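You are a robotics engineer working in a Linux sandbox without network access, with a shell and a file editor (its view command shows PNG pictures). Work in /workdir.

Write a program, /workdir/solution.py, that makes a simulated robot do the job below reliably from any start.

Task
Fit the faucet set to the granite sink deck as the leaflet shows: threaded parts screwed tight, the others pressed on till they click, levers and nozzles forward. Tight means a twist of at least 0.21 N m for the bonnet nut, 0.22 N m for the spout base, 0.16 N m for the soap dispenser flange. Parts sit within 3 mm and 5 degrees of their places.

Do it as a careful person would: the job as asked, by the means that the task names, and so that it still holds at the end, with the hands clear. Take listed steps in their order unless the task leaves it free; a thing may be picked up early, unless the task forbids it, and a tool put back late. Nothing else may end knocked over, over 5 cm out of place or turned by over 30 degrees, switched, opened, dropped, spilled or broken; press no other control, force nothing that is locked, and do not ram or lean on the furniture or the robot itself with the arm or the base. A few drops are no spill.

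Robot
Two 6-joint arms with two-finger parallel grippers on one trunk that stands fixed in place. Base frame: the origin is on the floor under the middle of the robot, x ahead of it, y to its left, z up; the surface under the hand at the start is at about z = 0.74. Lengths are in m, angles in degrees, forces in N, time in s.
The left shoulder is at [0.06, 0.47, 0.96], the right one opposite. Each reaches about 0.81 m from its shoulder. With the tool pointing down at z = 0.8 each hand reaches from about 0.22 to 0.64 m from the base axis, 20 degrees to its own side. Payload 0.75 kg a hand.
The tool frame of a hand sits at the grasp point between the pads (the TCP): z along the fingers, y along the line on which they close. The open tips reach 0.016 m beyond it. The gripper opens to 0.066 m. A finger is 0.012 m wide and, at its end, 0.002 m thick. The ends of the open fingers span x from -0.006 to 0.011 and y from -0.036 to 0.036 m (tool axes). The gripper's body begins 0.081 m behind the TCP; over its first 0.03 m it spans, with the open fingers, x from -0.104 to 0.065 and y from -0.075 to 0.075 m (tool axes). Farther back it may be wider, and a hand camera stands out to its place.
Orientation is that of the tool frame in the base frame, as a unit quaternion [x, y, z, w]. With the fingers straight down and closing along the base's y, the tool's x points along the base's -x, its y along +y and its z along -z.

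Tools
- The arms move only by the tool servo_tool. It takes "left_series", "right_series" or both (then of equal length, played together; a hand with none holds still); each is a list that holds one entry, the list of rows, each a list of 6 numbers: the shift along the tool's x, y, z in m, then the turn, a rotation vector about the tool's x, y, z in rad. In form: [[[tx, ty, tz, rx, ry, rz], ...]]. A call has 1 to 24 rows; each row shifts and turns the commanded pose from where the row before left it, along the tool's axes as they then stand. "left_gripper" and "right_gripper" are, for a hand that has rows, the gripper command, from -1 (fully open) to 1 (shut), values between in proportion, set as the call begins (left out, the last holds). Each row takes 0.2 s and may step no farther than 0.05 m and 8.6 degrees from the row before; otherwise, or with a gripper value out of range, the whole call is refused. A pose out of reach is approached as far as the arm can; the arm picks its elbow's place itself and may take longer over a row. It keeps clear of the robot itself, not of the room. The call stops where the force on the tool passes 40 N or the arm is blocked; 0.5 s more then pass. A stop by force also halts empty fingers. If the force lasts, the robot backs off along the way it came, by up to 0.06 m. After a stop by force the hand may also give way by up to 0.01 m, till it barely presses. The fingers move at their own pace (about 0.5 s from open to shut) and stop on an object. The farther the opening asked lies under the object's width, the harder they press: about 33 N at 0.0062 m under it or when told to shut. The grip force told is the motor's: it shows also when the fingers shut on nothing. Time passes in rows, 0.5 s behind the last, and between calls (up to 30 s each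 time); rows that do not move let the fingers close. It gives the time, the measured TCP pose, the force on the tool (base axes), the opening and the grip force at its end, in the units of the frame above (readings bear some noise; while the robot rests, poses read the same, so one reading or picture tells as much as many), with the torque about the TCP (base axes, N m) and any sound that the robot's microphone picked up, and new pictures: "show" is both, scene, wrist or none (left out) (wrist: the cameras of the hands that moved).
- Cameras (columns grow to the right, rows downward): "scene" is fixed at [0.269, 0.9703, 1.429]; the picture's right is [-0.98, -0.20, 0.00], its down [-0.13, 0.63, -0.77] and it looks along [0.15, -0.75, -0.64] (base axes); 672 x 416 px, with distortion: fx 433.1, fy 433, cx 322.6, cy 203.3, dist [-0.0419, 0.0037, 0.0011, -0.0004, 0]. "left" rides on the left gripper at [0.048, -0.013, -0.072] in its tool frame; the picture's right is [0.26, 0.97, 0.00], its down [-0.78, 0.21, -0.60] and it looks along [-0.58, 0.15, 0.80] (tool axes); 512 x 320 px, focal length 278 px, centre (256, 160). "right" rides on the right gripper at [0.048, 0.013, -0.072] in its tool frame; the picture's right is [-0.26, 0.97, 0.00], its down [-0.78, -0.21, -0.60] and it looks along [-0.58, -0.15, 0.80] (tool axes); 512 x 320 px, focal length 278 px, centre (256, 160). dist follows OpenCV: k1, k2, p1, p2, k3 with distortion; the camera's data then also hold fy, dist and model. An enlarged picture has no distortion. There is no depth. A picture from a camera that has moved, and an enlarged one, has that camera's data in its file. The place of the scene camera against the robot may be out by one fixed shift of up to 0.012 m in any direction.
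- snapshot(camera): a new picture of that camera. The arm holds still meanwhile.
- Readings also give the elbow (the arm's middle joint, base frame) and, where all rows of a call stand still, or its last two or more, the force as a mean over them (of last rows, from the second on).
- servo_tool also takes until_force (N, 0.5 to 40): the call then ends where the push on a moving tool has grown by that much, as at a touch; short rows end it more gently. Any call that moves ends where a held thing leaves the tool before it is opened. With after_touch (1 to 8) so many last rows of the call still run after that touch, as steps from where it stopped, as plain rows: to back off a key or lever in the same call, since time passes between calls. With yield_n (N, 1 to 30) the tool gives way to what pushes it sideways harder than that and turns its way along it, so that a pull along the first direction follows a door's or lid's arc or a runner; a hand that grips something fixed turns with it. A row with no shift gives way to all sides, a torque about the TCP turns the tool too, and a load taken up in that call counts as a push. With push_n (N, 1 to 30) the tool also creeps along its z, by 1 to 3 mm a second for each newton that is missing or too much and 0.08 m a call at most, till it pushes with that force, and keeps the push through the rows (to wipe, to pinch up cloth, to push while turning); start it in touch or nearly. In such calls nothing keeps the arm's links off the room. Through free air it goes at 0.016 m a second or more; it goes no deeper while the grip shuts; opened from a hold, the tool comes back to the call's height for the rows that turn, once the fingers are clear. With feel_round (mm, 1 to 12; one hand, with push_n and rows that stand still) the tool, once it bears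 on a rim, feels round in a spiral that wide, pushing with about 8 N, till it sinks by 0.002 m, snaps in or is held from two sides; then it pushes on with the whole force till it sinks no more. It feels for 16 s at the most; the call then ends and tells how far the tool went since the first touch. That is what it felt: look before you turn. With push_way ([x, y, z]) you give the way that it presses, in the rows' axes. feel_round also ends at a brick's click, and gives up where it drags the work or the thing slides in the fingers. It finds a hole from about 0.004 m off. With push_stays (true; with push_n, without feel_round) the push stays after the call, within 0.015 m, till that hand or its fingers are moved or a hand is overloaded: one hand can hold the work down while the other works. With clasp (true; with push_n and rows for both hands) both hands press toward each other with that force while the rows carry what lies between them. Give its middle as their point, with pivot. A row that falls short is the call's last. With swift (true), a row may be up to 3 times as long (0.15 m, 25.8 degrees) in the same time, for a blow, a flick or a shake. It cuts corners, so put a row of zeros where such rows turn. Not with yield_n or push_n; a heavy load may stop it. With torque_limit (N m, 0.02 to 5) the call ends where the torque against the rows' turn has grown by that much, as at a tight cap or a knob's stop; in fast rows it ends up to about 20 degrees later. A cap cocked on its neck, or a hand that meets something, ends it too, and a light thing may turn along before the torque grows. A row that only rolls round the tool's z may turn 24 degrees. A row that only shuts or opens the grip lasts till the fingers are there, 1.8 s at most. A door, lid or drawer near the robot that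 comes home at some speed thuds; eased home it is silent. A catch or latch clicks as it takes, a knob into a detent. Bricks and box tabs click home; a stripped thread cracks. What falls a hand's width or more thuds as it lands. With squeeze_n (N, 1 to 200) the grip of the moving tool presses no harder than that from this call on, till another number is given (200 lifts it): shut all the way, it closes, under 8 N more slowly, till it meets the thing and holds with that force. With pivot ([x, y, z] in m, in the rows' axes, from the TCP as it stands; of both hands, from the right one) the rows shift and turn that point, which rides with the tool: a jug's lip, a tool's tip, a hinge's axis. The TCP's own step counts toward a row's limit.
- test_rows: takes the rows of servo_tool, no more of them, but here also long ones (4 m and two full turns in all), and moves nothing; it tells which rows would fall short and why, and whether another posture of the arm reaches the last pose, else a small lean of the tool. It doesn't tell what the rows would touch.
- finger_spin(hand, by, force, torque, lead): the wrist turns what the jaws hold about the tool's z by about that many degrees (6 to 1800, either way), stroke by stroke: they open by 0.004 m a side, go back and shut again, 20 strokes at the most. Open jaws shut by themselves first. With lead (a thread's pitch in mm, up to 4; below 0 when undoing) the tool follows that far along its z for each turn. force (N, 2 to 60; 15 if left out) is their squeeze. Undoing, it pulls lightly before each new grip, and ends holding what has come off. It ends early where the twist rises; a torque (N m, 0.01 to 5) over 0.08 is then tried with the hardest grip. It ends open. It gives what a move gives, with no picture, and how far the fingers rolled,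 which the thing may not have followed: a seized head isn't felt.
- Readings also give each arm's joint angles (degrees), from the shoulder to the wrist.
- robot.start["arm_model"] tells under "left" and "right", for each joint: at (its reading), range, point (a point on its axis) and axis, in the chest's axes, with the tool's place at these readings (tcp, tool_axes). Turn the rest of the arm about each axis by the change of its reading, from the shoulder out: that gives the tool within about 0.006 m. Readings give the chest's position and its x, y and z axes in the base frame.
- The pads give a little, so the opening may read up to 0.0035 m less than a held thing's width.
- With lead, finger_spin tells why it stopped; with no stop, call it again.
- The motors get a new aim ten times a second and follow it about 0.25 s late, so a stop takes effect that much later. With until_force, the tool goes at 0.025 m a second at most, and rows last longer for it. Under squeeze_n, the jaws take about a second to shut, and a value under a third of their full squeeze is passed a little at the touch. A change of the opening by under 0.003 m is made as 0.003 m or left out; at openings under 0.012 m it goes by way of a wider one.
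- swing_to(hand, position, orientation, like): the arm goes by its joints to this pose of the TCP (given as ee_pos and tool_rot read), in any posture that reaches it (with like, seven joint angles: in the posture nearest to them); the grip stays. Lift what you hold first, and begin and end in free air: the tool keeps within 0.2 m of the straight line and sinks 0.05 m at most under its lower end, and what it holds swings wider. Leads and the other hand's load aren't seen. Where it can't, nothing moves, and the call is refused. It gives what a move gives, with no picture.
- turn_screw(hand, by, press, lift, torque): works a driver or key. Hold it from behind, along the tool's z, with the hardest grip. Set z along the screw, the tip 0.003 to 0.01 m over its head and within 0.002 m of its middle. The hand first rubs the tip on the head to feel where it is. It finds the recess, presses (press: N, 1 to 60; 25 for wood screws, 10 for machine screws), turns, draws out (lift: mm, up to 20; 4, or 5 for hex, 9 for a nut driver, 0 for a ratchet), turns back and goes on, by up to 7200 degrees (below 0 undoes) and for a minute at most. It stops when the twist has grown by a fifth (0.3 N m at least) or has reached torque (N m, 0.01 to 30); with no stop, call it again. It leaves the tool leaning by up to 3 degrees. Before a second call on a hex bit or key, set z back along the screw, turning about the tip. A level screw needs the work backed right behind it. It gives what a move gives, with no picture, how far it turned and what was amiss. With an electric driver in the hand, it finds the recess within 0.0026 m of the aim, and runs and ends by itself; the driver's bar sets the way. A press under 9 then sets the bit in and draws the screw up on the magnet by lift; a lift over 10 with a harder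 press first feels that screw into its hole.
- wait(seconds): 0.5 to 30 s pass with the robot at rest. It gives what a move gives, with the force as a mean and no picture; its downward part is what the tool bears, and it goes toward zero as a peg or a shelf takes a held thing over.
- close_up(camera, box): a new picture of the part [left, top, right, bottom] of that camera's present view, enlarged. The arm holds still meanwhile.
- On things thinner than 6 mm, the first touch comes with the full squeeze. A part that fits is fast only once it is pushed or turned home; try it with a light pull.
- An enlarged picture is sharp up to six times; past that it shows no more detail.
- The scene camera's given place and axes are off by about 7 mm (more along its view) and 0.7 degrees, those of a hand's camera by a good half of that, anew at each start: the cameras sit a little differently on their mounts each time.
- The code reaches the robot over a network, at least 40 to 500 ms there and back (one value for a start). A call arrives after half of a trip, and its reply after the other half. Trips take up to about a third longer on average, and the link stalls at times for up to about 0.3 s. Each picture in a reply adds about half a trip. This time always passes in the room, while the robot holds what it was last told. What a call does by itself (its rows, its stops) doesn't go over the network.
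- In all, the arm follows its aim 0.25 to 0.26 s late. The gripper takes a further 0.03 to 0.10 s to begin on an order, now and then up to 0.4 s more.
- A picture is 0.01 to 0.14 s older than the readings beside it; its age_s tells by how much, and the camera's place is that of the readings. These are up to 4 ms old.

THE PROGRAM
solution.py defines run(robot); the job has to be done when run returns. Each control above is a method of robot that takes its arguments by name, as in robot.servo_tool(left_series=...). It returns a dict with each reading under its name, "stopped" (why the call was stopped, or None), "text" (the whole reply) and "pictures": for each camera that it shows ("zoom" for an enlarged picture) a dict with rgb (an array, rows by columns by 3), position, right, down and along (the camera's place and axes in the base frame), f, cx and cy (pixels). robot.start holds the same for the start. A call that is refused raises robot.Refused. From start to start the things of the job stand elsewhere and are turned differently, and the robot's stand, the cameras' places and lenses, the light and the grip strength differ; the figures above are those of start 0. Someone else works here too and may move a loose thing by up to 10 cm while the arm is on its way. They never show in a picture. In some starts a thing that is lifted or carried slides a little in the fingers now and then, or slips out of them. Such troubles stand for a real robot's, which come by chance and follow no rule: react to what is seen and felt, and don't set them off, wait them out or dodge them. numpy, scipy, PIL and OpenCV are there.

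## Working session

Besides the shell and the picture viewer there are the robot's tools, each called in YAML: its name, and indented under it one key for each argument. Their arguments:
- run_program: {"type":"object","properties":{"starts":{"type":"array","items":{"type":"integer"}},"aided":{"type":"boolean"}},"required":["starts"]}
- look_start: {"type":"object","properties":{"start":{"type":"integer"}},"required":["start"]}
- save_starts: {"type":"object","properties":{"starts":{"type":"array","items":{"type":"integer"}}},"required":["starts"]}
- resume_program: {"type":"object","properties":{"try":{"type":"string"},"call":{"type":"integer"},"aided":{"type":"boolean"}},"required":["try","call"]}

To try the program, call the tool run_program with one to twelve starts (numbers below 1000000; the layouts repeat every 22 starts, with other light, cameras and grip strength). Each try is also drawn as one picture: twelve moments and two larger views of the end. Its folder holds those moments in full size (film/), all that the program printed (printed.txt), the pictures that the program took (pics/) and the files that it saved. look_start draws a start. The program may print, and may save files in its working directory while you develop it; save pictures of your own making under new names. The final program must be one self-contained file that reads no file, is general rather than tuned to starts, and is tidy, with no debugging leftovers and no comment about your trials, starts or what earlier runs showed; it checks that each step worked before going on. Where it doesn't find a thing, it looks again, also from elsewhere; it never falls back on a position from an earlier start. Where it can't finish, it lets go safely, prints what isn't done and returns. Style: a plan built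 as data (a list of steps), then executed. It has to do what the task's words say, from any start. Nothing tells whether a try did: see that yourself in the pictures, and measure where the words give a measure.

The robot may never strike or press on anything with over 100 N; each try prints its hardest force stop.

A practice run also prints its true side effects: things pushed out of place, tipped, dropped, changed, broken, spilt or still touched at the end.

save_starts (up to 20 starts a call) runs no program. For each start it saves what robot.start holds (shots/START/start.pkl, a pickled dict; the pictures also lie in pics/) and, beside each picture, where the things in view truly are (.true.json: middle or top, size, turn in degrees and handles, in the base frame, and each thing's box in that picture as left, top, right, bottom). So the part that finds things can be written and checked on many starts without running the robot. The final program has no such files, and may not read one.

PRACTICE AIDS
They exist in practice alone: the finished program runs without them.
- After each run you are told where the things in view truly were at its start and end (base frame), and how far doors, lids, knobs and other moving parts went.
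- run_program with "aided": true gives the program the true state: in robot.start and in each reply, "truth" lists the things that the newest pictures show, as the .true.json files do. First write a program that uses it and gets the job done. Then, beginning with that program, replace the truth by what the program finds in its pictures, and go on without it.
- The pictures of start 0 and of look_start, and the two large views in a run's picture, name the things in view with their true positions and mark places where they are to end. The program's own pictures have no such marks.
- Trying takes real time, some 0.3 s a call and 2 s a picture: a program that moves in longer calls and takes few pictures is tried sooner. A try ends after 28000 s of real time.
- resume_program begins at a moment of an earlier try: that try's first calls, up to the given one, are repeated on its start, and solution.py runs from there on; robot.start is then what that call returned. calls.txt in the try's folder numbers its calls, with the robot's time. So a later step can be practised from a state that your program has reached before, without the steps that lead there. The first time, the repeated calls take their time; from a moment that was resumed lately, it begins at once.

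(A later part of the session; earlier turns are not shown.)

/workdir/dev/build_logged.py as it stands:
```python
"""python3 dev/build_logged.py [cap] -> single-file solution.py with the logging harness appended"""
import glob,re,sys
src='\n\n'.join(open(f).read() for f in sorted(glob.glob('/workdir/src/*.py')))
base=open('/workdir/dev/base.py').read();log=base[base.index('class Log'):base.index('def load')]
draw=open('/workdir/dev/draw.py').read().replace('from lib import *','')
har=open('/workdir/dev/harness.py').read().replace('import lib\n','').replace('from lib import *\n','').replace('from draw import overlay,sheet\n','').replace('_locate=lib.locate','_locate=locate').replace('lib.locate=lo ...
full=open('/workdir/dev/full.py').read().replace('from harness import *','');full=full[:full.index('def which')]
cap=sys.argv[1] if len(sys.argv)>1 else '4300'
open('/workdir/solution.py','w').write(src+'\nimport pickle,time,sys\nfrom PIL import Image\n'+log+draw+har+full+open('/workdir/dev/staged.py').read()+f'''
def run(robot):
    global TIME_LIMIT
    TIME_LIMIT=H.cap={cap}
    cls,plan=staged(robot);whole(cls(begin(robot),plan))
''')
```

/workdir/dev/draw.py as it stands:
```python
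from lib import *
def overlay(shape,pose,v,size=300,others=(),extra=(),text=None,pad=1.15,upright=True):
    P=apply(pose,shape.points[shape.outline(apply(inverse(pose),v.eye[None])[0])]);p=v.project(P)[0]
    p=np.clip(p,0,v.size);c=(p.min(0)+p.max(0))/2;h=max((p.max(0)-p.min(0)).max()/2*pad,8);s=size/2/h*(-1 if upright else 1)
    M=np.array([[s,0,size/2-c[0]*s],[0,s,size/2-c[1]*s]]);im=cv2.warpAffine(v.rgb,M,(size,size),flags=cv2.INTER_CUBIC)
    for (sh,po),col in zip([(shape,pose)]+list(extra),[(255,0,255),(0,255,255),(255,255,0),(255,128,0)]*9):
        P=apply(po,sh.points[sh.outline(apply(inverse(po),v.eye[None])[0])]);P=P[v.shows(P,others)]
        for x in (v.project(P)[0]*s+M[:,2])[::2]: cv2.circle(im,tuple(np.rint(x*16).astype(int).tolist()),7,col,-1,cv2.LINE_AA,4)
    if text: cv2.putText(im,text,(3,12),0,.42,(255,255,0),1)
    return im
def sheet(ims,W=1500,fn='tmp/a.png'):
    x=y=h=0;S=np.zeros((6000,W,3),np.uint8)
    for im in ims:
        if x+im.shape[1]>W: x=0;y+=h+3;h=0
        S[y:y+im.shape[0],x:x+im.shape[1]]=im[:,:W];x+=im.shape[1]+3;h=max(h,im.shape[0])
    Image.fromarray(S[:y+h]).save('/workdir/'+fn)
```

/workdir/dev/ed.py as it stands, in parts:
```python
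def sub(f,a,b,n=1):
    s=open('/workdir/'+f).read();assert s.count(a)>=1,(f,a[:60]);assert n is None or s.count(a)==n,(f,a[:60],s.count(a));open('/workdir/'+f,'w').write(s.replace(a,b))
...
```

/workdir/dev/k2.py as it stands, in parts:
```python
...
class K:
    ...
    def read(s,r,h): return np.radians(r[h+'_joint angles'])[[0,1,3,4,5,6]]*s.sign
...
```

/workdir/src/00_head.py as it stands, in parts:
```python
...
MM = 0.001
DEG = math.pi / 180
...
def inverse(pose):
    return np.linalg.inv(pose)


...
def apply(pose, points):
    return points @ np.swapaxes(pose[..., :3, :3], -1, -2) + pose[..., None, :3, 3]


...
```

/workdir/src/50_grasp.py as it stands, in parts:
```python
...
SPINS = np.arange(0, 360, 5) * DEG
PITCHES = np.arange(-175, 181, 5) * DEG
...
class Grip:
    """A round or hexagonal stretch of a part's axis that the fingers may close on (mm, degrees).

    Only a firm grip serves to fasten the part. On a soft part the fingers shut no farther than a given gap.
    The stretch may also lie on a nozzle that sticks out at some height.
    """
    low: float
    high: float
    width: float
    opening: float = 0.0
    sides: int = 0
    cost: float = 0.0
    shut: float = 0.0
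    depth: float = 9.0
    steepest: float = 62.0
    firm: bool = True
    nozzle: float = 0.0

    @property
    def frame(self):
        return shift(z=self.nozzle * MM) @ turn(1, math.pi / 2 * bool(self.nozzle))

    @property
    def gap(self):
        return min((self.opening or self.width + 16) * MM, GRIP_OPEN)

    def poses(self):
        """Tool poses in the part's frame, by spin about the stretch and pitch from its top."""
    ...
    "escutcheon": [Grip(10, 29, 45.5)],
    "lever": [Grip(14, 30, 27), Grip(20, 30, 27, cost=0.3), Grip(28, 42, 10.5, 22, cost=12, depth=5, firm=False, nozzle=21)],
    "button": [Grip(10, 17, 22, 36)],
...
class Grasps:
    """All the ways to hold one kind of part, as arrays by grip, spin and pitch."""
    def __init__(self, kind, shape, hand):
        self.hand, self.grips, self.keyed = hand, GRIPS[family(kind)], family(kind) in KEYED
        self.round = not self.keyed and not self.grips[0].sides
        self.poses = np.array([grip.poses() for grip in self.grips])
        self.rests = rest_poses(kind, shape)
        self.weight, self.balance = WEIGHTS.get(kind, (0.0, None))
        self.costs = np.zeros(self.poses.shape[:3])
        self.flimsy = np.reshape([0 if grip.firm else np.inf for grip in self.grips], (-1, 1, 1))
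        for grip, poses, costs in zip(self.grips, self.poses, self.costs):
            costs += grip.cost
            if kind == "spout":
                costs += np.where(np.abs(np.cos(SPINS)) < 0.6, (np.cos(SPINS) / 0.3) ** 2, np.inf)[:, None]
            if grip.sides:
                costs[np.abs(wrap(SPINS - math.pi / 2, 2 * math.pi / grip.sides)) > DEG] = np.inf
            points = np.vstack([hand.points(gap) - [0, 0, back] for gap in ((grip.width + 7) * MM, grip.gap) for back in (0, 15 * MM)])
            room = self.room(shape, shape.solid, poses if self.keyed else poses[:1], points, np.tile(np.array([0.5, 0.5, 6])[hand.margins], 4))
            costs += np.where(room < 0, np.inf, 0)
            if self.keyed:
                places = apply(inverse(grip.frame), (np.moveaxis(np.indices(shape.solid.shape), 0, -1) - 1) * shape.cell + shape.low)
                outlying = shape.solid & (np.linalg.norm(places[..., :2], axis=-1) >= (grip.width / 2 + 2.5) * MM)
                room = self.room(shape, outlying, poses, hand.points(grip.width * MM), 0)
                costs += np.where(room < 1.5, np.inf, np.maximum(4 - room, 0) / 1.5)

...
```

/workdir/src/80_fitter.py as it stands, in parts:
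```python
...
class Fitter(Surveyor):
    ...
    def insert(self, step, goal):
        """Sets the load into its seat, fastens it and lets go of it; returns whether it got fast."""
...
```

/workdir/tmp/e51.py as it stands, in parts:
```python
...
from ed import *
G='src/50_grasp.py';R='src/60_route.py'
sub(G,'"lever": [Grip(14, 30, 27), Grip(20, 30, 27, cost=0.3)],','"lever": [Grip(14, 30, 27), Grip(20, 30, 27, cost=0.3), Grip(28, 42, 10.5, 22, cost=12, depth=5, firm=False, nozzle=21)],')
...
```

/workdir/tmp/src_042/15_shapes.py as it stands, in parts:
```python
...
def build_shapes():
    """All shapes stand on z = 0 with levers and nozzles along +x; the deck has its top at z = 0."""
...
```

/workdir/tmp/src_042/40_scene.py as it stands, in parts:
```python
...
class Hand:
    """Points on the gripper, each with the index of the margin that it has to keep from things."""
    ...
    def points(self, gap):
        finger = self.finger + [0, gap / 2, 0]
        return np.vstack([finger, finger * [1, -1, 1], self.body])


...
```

```bash
cd /workdir && cat src/90_job.py src/75_plan.py
```

```text
# ---------------------------------------------------------------- the job

ATTEMPTS = 8
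TIME_LIMIT = 5200
HEIGHT_TOLERANCE = 3 * MM
TURN_TOLERANCE = 2.5 * DEG
LOCKED_TURN_TOLERANCE = 4.3 * DEG


class Job(Shifter):
    """Works through a plan, and starts a step over when it goes wrong."""

    def __init__(self, robot, plan):
        super().__init__(robot)
        self.troubles = (Failed, robot.Refused, ArithmeticError, LookupError, ValueError, cv2.error)
        self.to_do = list(plan)

    def part_for(self, step):
        things = [thing for thing in self.scene.of_kind(step.part) if thing.loose]
        if not things:
            raise Lost(f"the {step.part} can't be found")
        return min(things, key=lambda thing: np.linalg.norm((thing.pose - self.home(step))[:3, 3]))

    def mount(self, step, thing, latched=False):
        """Brings a part to its station, by as many moves as that takes, and fastens it; returns whether it got fast."""
        for _ in range(8):
            move = self.router.next_move(thing, shift(z=step.slides * step.ring * MM) @ self.home(step), step)
            if not self.aim_at(thing, move):
                continue
            try:
                self.grab(thing, move)
                if latched:
                    self.pull_off()
                self.lift()
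                if move.final:
                    return self.slip_on(step, move.pose) if step.ring else self.insert(step, move.pose)
                self.set_down(move.pose)
            except Failed:
                self.router.setbacks.append(move)
                raise
            if move.topples:
                raise Lost(f"the {step.part} was tipped over to get at it")
            latched = False
        raise Failed(f"the {step.part} can't be brought to its station")

    def finish(self, step, thing, fast):
        """Checks a part on its station, and presses, turns or refits it until it sits right."""
        presses = nudges = 0
        for _ in range(14):
            height, turned = self.check(step, thing)
            if step.swivels and abs(turned) > min(TURN_TOLERANCE + nudges * DEG / 2, LOCKED_TURN_TOLERANCE):
                self.straighten(step, thing, -np.sign(turned) * min(1 + nudges, 4) * DEG)
                nudges += abs(turned) < 8 * DEG
            elif abs(turned) > LOCKED_TURN_TOLERANCE or not self.in_line(step, thing.pose):
                fast = self.mount(step, thing, latched=step.clicks)
            elif fast and height < HEIGHT_TOLERANCE + presses * MM:
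                return
            elif presses < 3:
                fast, presses = self.fasten_again(step, thing), presses + 1
            else:
                break
        raise Failed(f"the {step.part} does not sit right")

    def make_room(self, step):
        """Shifts the deck or the stand if a step calls for that; returns whether anything may have moved.

        Before a stud that serves as a handle is covered, the needs of all later steps are looked after as well.
        """
        if self.tow(step, self.part_for(step)):
            return True
        coming = []
        for step in self.to_do if step.station in HANDLES.values() else [step]:
            for thing in [self.part_for(step)] if any(thing.loose for thing in self.scene.of_kind(step.part)) else ():
                if self.shift_deck(self.pull_for(thing, coming) or self.pull_near(step, thing)):
                    return True
                coming.append(Thing(thing.kind, thing.shape, self.home(step)))
        return False

    def fit(self, step):
        for _ in range(6):
            if not self.make_room(step):
                break
            self.survey(self.to_do)
        thing = self.part_for(step)
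        self.finish(step, thing, not self.in_line(step, thing.pose) and self.mount(step, thing))
        thing.pose, thing.loose = self.seated(step, thing), False

    def free_hand(self):
        """Takes the hand away from the work, and leaves on the table what it holds."""
        arm = self.arm
        arm.push = 0
        if self.load and not self.load.loose:
            self.let_go()
        elif self.load:
            self.set_down(self.router.aside(arm, self.load, self.hold))
        else:
            arm.fingers(max(arm.gap, (1 - arm.grip) / 2 * GRIP_OPEN))
            self.back_off()

    def carry_out(self):
        """Fits the parts one by one; those that it could not fit stay in to_do."""
        failures, surveyed = 0, False
        while self.to_do and failures < ATTEMPTS and max(arm.reply["time_s"] for arm in self.arms) < TIME_LIMIT:
            step = self.to_do[0]
            try:
                if failures:
                    self.free_hand()
                if not surveyed:
                    self.survey(self.to_do)
                surveyed = True
                self.fit(step)
                print(f"{step.part} fitted at the {step.station}")
                self.to_do, self.router.setbacks, failures = self.to_do[1:], [], 0
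            except self.troubles as trouble:
                print(f"{step.part}: {trouble}")
                failures, surveyed = failures + 1, False

    def withdraw(self):
        """Tidies up, lets go of everything and parks the arm."""
        for action in [self.push_back] * (not self.to_do) + [self.free_hand, self.park]:
            try:
                action()
            except self.troubles as trouble:
                print(trouble)


def run(robot):
    job = Job(robot, PLAN)
    job.carry_out()
    job.withdraw()
    print("Not done: " + ", ".join(step.part for step in job.to_do) if job.to_do else "All parts are fitted.")
# ---------------------------------------------------------------- the plan

@dataclass(frozen=True)
class Step:
    """A part and its station, and how it is fastened there.

    Three heights over the deck (mm) tell where the part first meets its seat, how far it slides in under a
    light touch, and where it is home. It is screwed to a twist (N m), or pressed with up to a push (N), till it
    clicks if it has a catch. A ring is slipped on, and a part that swivels can still be turned in its seat.
    A part whose foot the holding hand can't see is watched from the other hand.
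    """
    part: str
    station: str
    entry: float
    slides: float
    seat: float
    twist: float = 0.0
    push: float = 33.0
    clicks: bool = False
    ring: bool = False
    swivels: bool = False
    watched: bool = False

    @property
    def inside(self):
        """The height over its seat below which the part is surely in the mouth."""
        return ((self.entry + self.slides) / 2 - self.seat) * MM


PLAN = [
    Step("gasket", "spout stud", 25, 12, 0, push=12, ring=True),
    Step("blue cartridge", "cold valve", 22, 18.5, 1),
    Step("red cartridge", "hot valve", 22, 18.5, 1),
    Step("spout base", "spout stud", 25, 8, 3, twist=0.22),
    Step("nut", "cold valve", 25, 21, 13, twist=0.21),
    Step("nut", "hot valve", 25, 21, 13, twist=0.21),
    Step("escutcheon", "cold valve", 29, 0, 0, push=12),
    Step("escutcheon", "hot valve", 29, 0, 0, push=12),
    Step("cold lever", "cold valve", 57, 43, 37, clicks=True),
    Step("hot lever", "hot valve", 57, 43, 37, clicks=True),
    Step("blue button", "cold valve", 69, 65.5, 62, clicks=True),
    Step("red button", "hot valve", 69, 65.5, 62, clicks=True),
    Step("cap", "air gap body", 34, 28, 22, clicks=True),
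    Step("cover", "air gap body", 38, 8, 0, clicks=True),
    Step("flange", "soap stud", 15, 8, 0, twist=0.16),
    Step("holder", "sprayer hole", 0, -8, -14, clicks=True),
    Step("pump", "soap stud", 4, -28, -28, push=10),
    Step("pump head", "soap stud", 50, 45, 39, clicks=True),
    Step("sprayer", "sprayer hole", 26, -4, -4, push=10, swivels=True),
    Step("spout", "spout stud", 43, 19, 14, clicks=True, watched=True),
]
```

```bash
cd /workdir && cat > tmp/lroom.py <<'E'
import sys;sys.path.insert(0,'/workdir/dev')
from harness import *
import lib
print([n for n in dir(lib) if 'hape' in n or 'SHAPE' in n or 'Hand' in n])
E
OMP_NUM_THREADS=1 python3 tmp/lroom.py; cat src/40_scene.py | head -90; grep -n "lever" src/15_shapes.py
```

```text
['Hand', 'Handler', 'Shape', 'build_shapes']
# ---------------------------------------------------------------- what is where

FIXTURES = ("tray", "rails", "stand", "leaflet")
# The robot's own body fills the space up to this x and z.
BODY = (0.185, 0.835)


@dataclass(eq=False)
class Thing:
    kind: str
    shape: Shape
    pose: np.ndarray
    loose: bool = False

    @property
    def middle(self):
        return apply(self.pose, self.shape.middle[None])[0]

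    @property
    def is_part(self):
        return self.loose and self.kind not in FIXTURES

    def moved(self, motion):
        return Thing(self.kind, self.shape, motion @ self.pose, self.loose)

    def overlaps(self, other):
        """Whether much of one of the two lies in the same space as the other."""
        mine, theirs = (apply(thing.pose, thing.shape.sparse) for thing in (self, other))
        reach, share = (20 * MM, 0.1) if other.kind == "leaflet" else (6 * MM, 0.3)
        return (cKDTree(theirs).query(mine)[0] < reach).sum() > share * min(len(mine), len(theirs))


def box_points(*limits):
    """A coarse grid over the faces of a box."""
    grid = np.array(list(itertools.product(*[np.linspace(low, high, (high - low) // 17 + 2) for low, high in limits])))
    return grid[np.isclose(grid[..., None], limits).any((1, 2))]


class Hand:
    """Points on the gripper, each with the index of the margin that it has to keep from things."""

    def __init__(self):
        grid = np.stack(np.meshgrid(*[np.linspace(0, 1, 24)] * 3), -1).reshape(-1, 3)
        u, v, w = grid[((grid == 0) | (grid == 1)).any(1)].T[..., None]
        finger = np.vstack([sum(share * ((1 - u) * ((1 - v) * level[0] + v * level[1]) + u * ((1 - v) * level[2] + v * level[3]))
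                                for share, level in ((1 - w, piece[:4]), (w, piece[4:]))) for piece in FINGER])
        tip = np.vstack([FINGER[0][:4], thinned(finger[finger[:, 2] > -8 * MM], 3.5 * MM)])
        root = thinned(finger[finger[:, 2] <= -8 * MM], 8 * MM)
        boxes = [((-22, 22), (-76, 76), (-103, -71)), ((22, 44), (-16, 16), (-92, -78)), ((-118, -68), (-24, 24), (-142, -97)),
                 ((-68, -22), (-20, 20), (-135, -108)), ((-42, 22), (-34, 34), (-230, -103))]
        cube = np.array(list(itertools.product((-8, 0, 8), repeat=3))) @ [[0.26, 0.97, 0], [-0.78, 0.21, -0.6], [-0.58, 0.15, 0.8]]
        self.finger = np.vstack([tip, root])
        self.body = np.vstack([box_points(*box) for box in boxes] + [(cube + [53.5, -14.5, -80]) * [1, side, 1] for side in (1, -1)]) * MM
        self.margins = np.r_[np.tile(np.repeat([0, 1], [len(tip), len(root)]), 2), np.full(len(self.body), 2)]

    def points(self, gap):
        finger = self.finger + [0, gap / 2, 0]
        return np.vstack([finger, finger * [1, -1, 1], self.body])


class Relief:
    """Height maps of the things on the table, grown by several margins."""

    CELL, CORNER, SIZE = 1.5 * MM, np.array([0.1, -0.85]), (620, 1160)

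    def __init__(self, table, things, caution, yielding=FIXTURES):
        self.table, self.margins = table, np.maximum(np.array([1.5, 4.5, 9, 18]) * caution, 1.5 * (caution > 0)) * MM
        heights = np.zeros(self.SIZE, np.float32)
        heights[:round((BODY[0] - self.CORNER[0]) / self.CELL)] = BODY[1]
        for thing in things:
            points = apply(thing.pose, thing.shape.surface)
            np.maximum.at(heights, self.cells(points), points[:, 2] - 3 * MM * (thing.kind in yielding))
        heights = cv2.morphologyEx(heights, cv2.MORPH_CLOSE, np.ones((5, 5)))
        self.maps = np.array([margin + cv2.dilate(heights, cv2.getStructuringElement(
            cv2.MORPH_ELLIPSE, (2 * round(margin / self.CELL) + 1,) * 2)) for margin in self.margins])

    def cells(self, points):
        cells = np.clip(((points[..., :2] - self.CORNER) / self.CELL).astype(int), 0, np.array(self.SIZE) - 1)
        return cells[..., 0], cells[..., 1]

    def touches(self, points, margins):
        """Which points come closer to a thing than their margins."""
        return points[..., 2] < self.maps[(margins, *self.cells(points))]

    def crowding(self, points, margins, dip=0.5 * MM):
        """For each set of points: infinite if it hits something, else growing as it comes near things.

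        The fingertips may be aimed into the table by the dip, since the arm gives way.
        """
        lowest = (points[..., 2] - self.margins[margins] - dip * (margins > 0)).min(-1) + self.margins[0] - self.table
144:def lever(colour):
160:    """All shapes stand on z = 0 with levers and nozzles along +x; the deck has its top at z = 0."""
176:        "hot lever": lever("red"), "cold lever": lever("blue"), "red button": button("red"), "blue button": button("blue"),
```

```bash
cd /workdir && sed -n 144,152p src/15_shapes.py; cat > tmp/lroom.py <<'E'
import sys;sys.path.insert(0,'/workdir/dev')
from harness import *
import lib
S=build_shapes();hand=Hand()
for kind in('hot lever','pump head','sprayer'):
  shape=S[kind];g=Grasps(kind,shape,hand)
  for k,grip in enumerate(g.grips[:2]):
    poses=g.poses[k]
    places = apply(inverse(grip.frame), (np.moveaxis(np.indices(shape.solid.shape), 0, -1) - 1) * shape.cell + shape.low)
    outlying = shape.solid & (np.linalg.norm(places[..., :2], axis=-1) >= (grip.width / 2 + 2.5) * MM)
    room=g.room(shape,outlying,poses,hand.points(grip.width*MM),0)
    for p in(-30,-15,0,15,30):
        j=int(np.argmin(abs(PITCHES-p*DEG)))
        print(kind,k,p,' '.join('%d:%.0f%s'%(round(SPINS[i]/DEG),room[i,j],'' if np.isfinite(g.costs[k,i,j]) else 'x') for i in range(0,37,2)))
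E
OMP_NUM_THREADS=1 python3 tmp/lroom.py | head -12
```

```text
def lever(colour):
    return Shape(lathe("chrome", (0, 18), (4.5, 18), (4.5, 0), (15, 0), (15, 4.6), (14, 7.9), colour, (13.9, 12.3), "chrome",
                       (13.5, 30.2), (12, 32), (4.5, 32), (4.5, 23), (0, 23)),
                 lathe("chrome", (0, 10), (6, 10), (6, 16), (4.6, 22), "white", (6.4, 58), (2.2, 65), (0, 65), pose=sideways(21)))


def button(colour):
    return Shape(lathe(colour, (0, 0), (3, 0), (4, 1.5), (4, 8), (11, 8), (11, 16.2), (9.8, 17.6), (0, 19)))

hot lever 0 -30 0:8 10:5 20:3 30:0x 40:0x 50:0x 60:0x 70:0x 80:0x 90:0x 100:0x 110:0x 120:0x 130:0x 140:0x 150:2 160:5 170:8 180:10
hot lever 0 -15 0:9 10:6 20:3 30:1x 40:0x 50:0x 60:0x 70:0x 80:0x 90:0x 100:0x 110:0x 120:0x 130:0x 140:2 150:4 160:6 170:9 180:12
hot lever 0 0 0:10 10:7 20:4 30:2 40:0x 50:0x 60:0x 70:0x 80:0x 90:0x 100:0x 110:0x 120:0x 130:0x 140:1x 150:4 160:6 170:9 180:11
hot lever 0 15 0:10 10:8 20:5 30:2 40:1x 50:0x 60:0x 70:0x 80:0x 90:0x 100:0x 110:0x 120:0x 130:0x 140:1x 150:2 160:5 170:8 180:10
hot lever 0 30 0:10 10:7 20:5 30:2 40:0x 50:0x 60:0x 70:0x 80:0x 90:0x 100:0x 110:0x 120:0x 130:0x 140:0x 150:2 160:4 170:7 180:9
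hot lever 1 -30 0:10 10:7 20:5 30:3 40:1x 50:0x 60:0x 70:0x 80:0x 90:0x 100:0x 110:0x 120:0x 130:0x 140:1x 150:3 160:5 170:8 180:10
hot lever 1 -15 0:11 10:9 20:6 30:5 40:2 50:1x 60:0x 70:0x 80:0x 90:0x 100:0x 110:0x 120:0x 130:0x 140:1x 150:2 160:5 170:9 180:11
hot lever 1 0 0:11 10:9 20:6 30:4 40:1x 50:0x 60:0x 70:0x 80:0x 90:0x 100:0x 110:0x 120:0x 130:0x 140:4 150:5 160:8 170:10 180:13
hot lever 1 15 0:11 10:8 20:5 30:2 40:1x 50:0x 60:0x 70:0x 80:0x 90:0x 100:0x 110:0x 120:0x 130:2 140:4 150:6 160:8 170:10 180:13
hot lever 1 30 0:10 10:8 20:6 30:3 40:1x 50:0x 60:0x 70:0x 80:0x 90:0x 100:0x 110:0x 120:0x 130:2 140:3 150:4 160:7 170:9 180:11
pump head 0 -30 0:8 10:4 20:0x 30:0x 40:0x 50:0x 60:0x 70:0x 80:0x 90:0x 100:0x 110:0x 120:0x 130:2 140:3 150:5 160:7 170:10 180:12
pump head 0 -15 0:8 10:5 20:2 30:0x 40:0x 50:0x 60:0x 70:0x 80:0x 90:0x 100:0x 110:0x 120:0x 130:1x 140:2 150:4 160:6 170:9 180:11
```

```bash
cd /workdir && python3 - <<'E'
import sys;sys.path.insert(0,'dev')
from ed import *
f='src/50_grasp.py'
sub(f,"""    The stretch may also lie on a nozzle that sticks out at some height.
""","""    The stretch may also lie on a nozzle that sticks out at some height. The fingers would rather keep a berth
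    from whatever sticks out beside them.
""")
sub(f,"""    nozzle: float = 0.0

""","""    nozzle: float = 0.0
    berth: float = 4.0

""")
sub(f,"""    "lever": [Grip(14, 30, 27), Grip(20, 30, 27, cost=0.3), Grip(28, 42, 10.5, 22, cost=12, depth=5, firm=False, nozzle=21)],""",
"""    "lever": [Grip(14, 30, 27, berth=8), Grip(20, 30, 27, cost=0.3, berth=8),
              Grip(28, 42, 10.5, 22, cost=12, depth=5, firm=False, nozzle=21)],""")
sub(f,"np.maximum(4 - room, 0) / 1.5","np.maximum(grip.berth - room, 0) / 1.5")
E
cat dev/simall.sh; (timeout 280 dev/simall.sh 12 2>&1 | tail -30)
```

```text
#!/bin/bash
cd /workdir; a=("$@"); n=${#a[@]}; h=$(( (n+1)/2 ))
OMP_NUM_THREADS=1 timeout 560 python3 dev/sim.py "${a[@]:0:h}" > tmp/simA.txt 2>&1 &
OMP_NUM_THREADS=1 timeout 560 python3 dev/sim.py "${a[@]:h}" > tmp/simB.txt 2>&1; wait; cat tmp/simA.txt tmp/simB.txt | grep -v '^$' | sed -E 's/ [0-4]s;/;/g'
== 12 nut: [cap]l3> [holder]l3> [hot lever]l4> [pump head]l3> [escutcheon]r3> [air gap body]l1 (DRAG -1 [-53 -9] 19 True) [soap stud]r1 (DRAG 1 [-13 -4] 14 True) r5; spout: l6 (lean1 up-1.1 end-1.7) (lean0 up-2.1 end0.4) (WATCH 1.0 1.0); END [-66 -13] [-19 -8] (look0.0) 435 calls 94 s
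```

```bash
cd /workdir && python3 dev/build_logged.py && python3 -c "import ast;ast.parse(open('solution.py').read())" && wc -l solution.py && cp -r src tmp/src_043
```

```text
2984 solution.py
```

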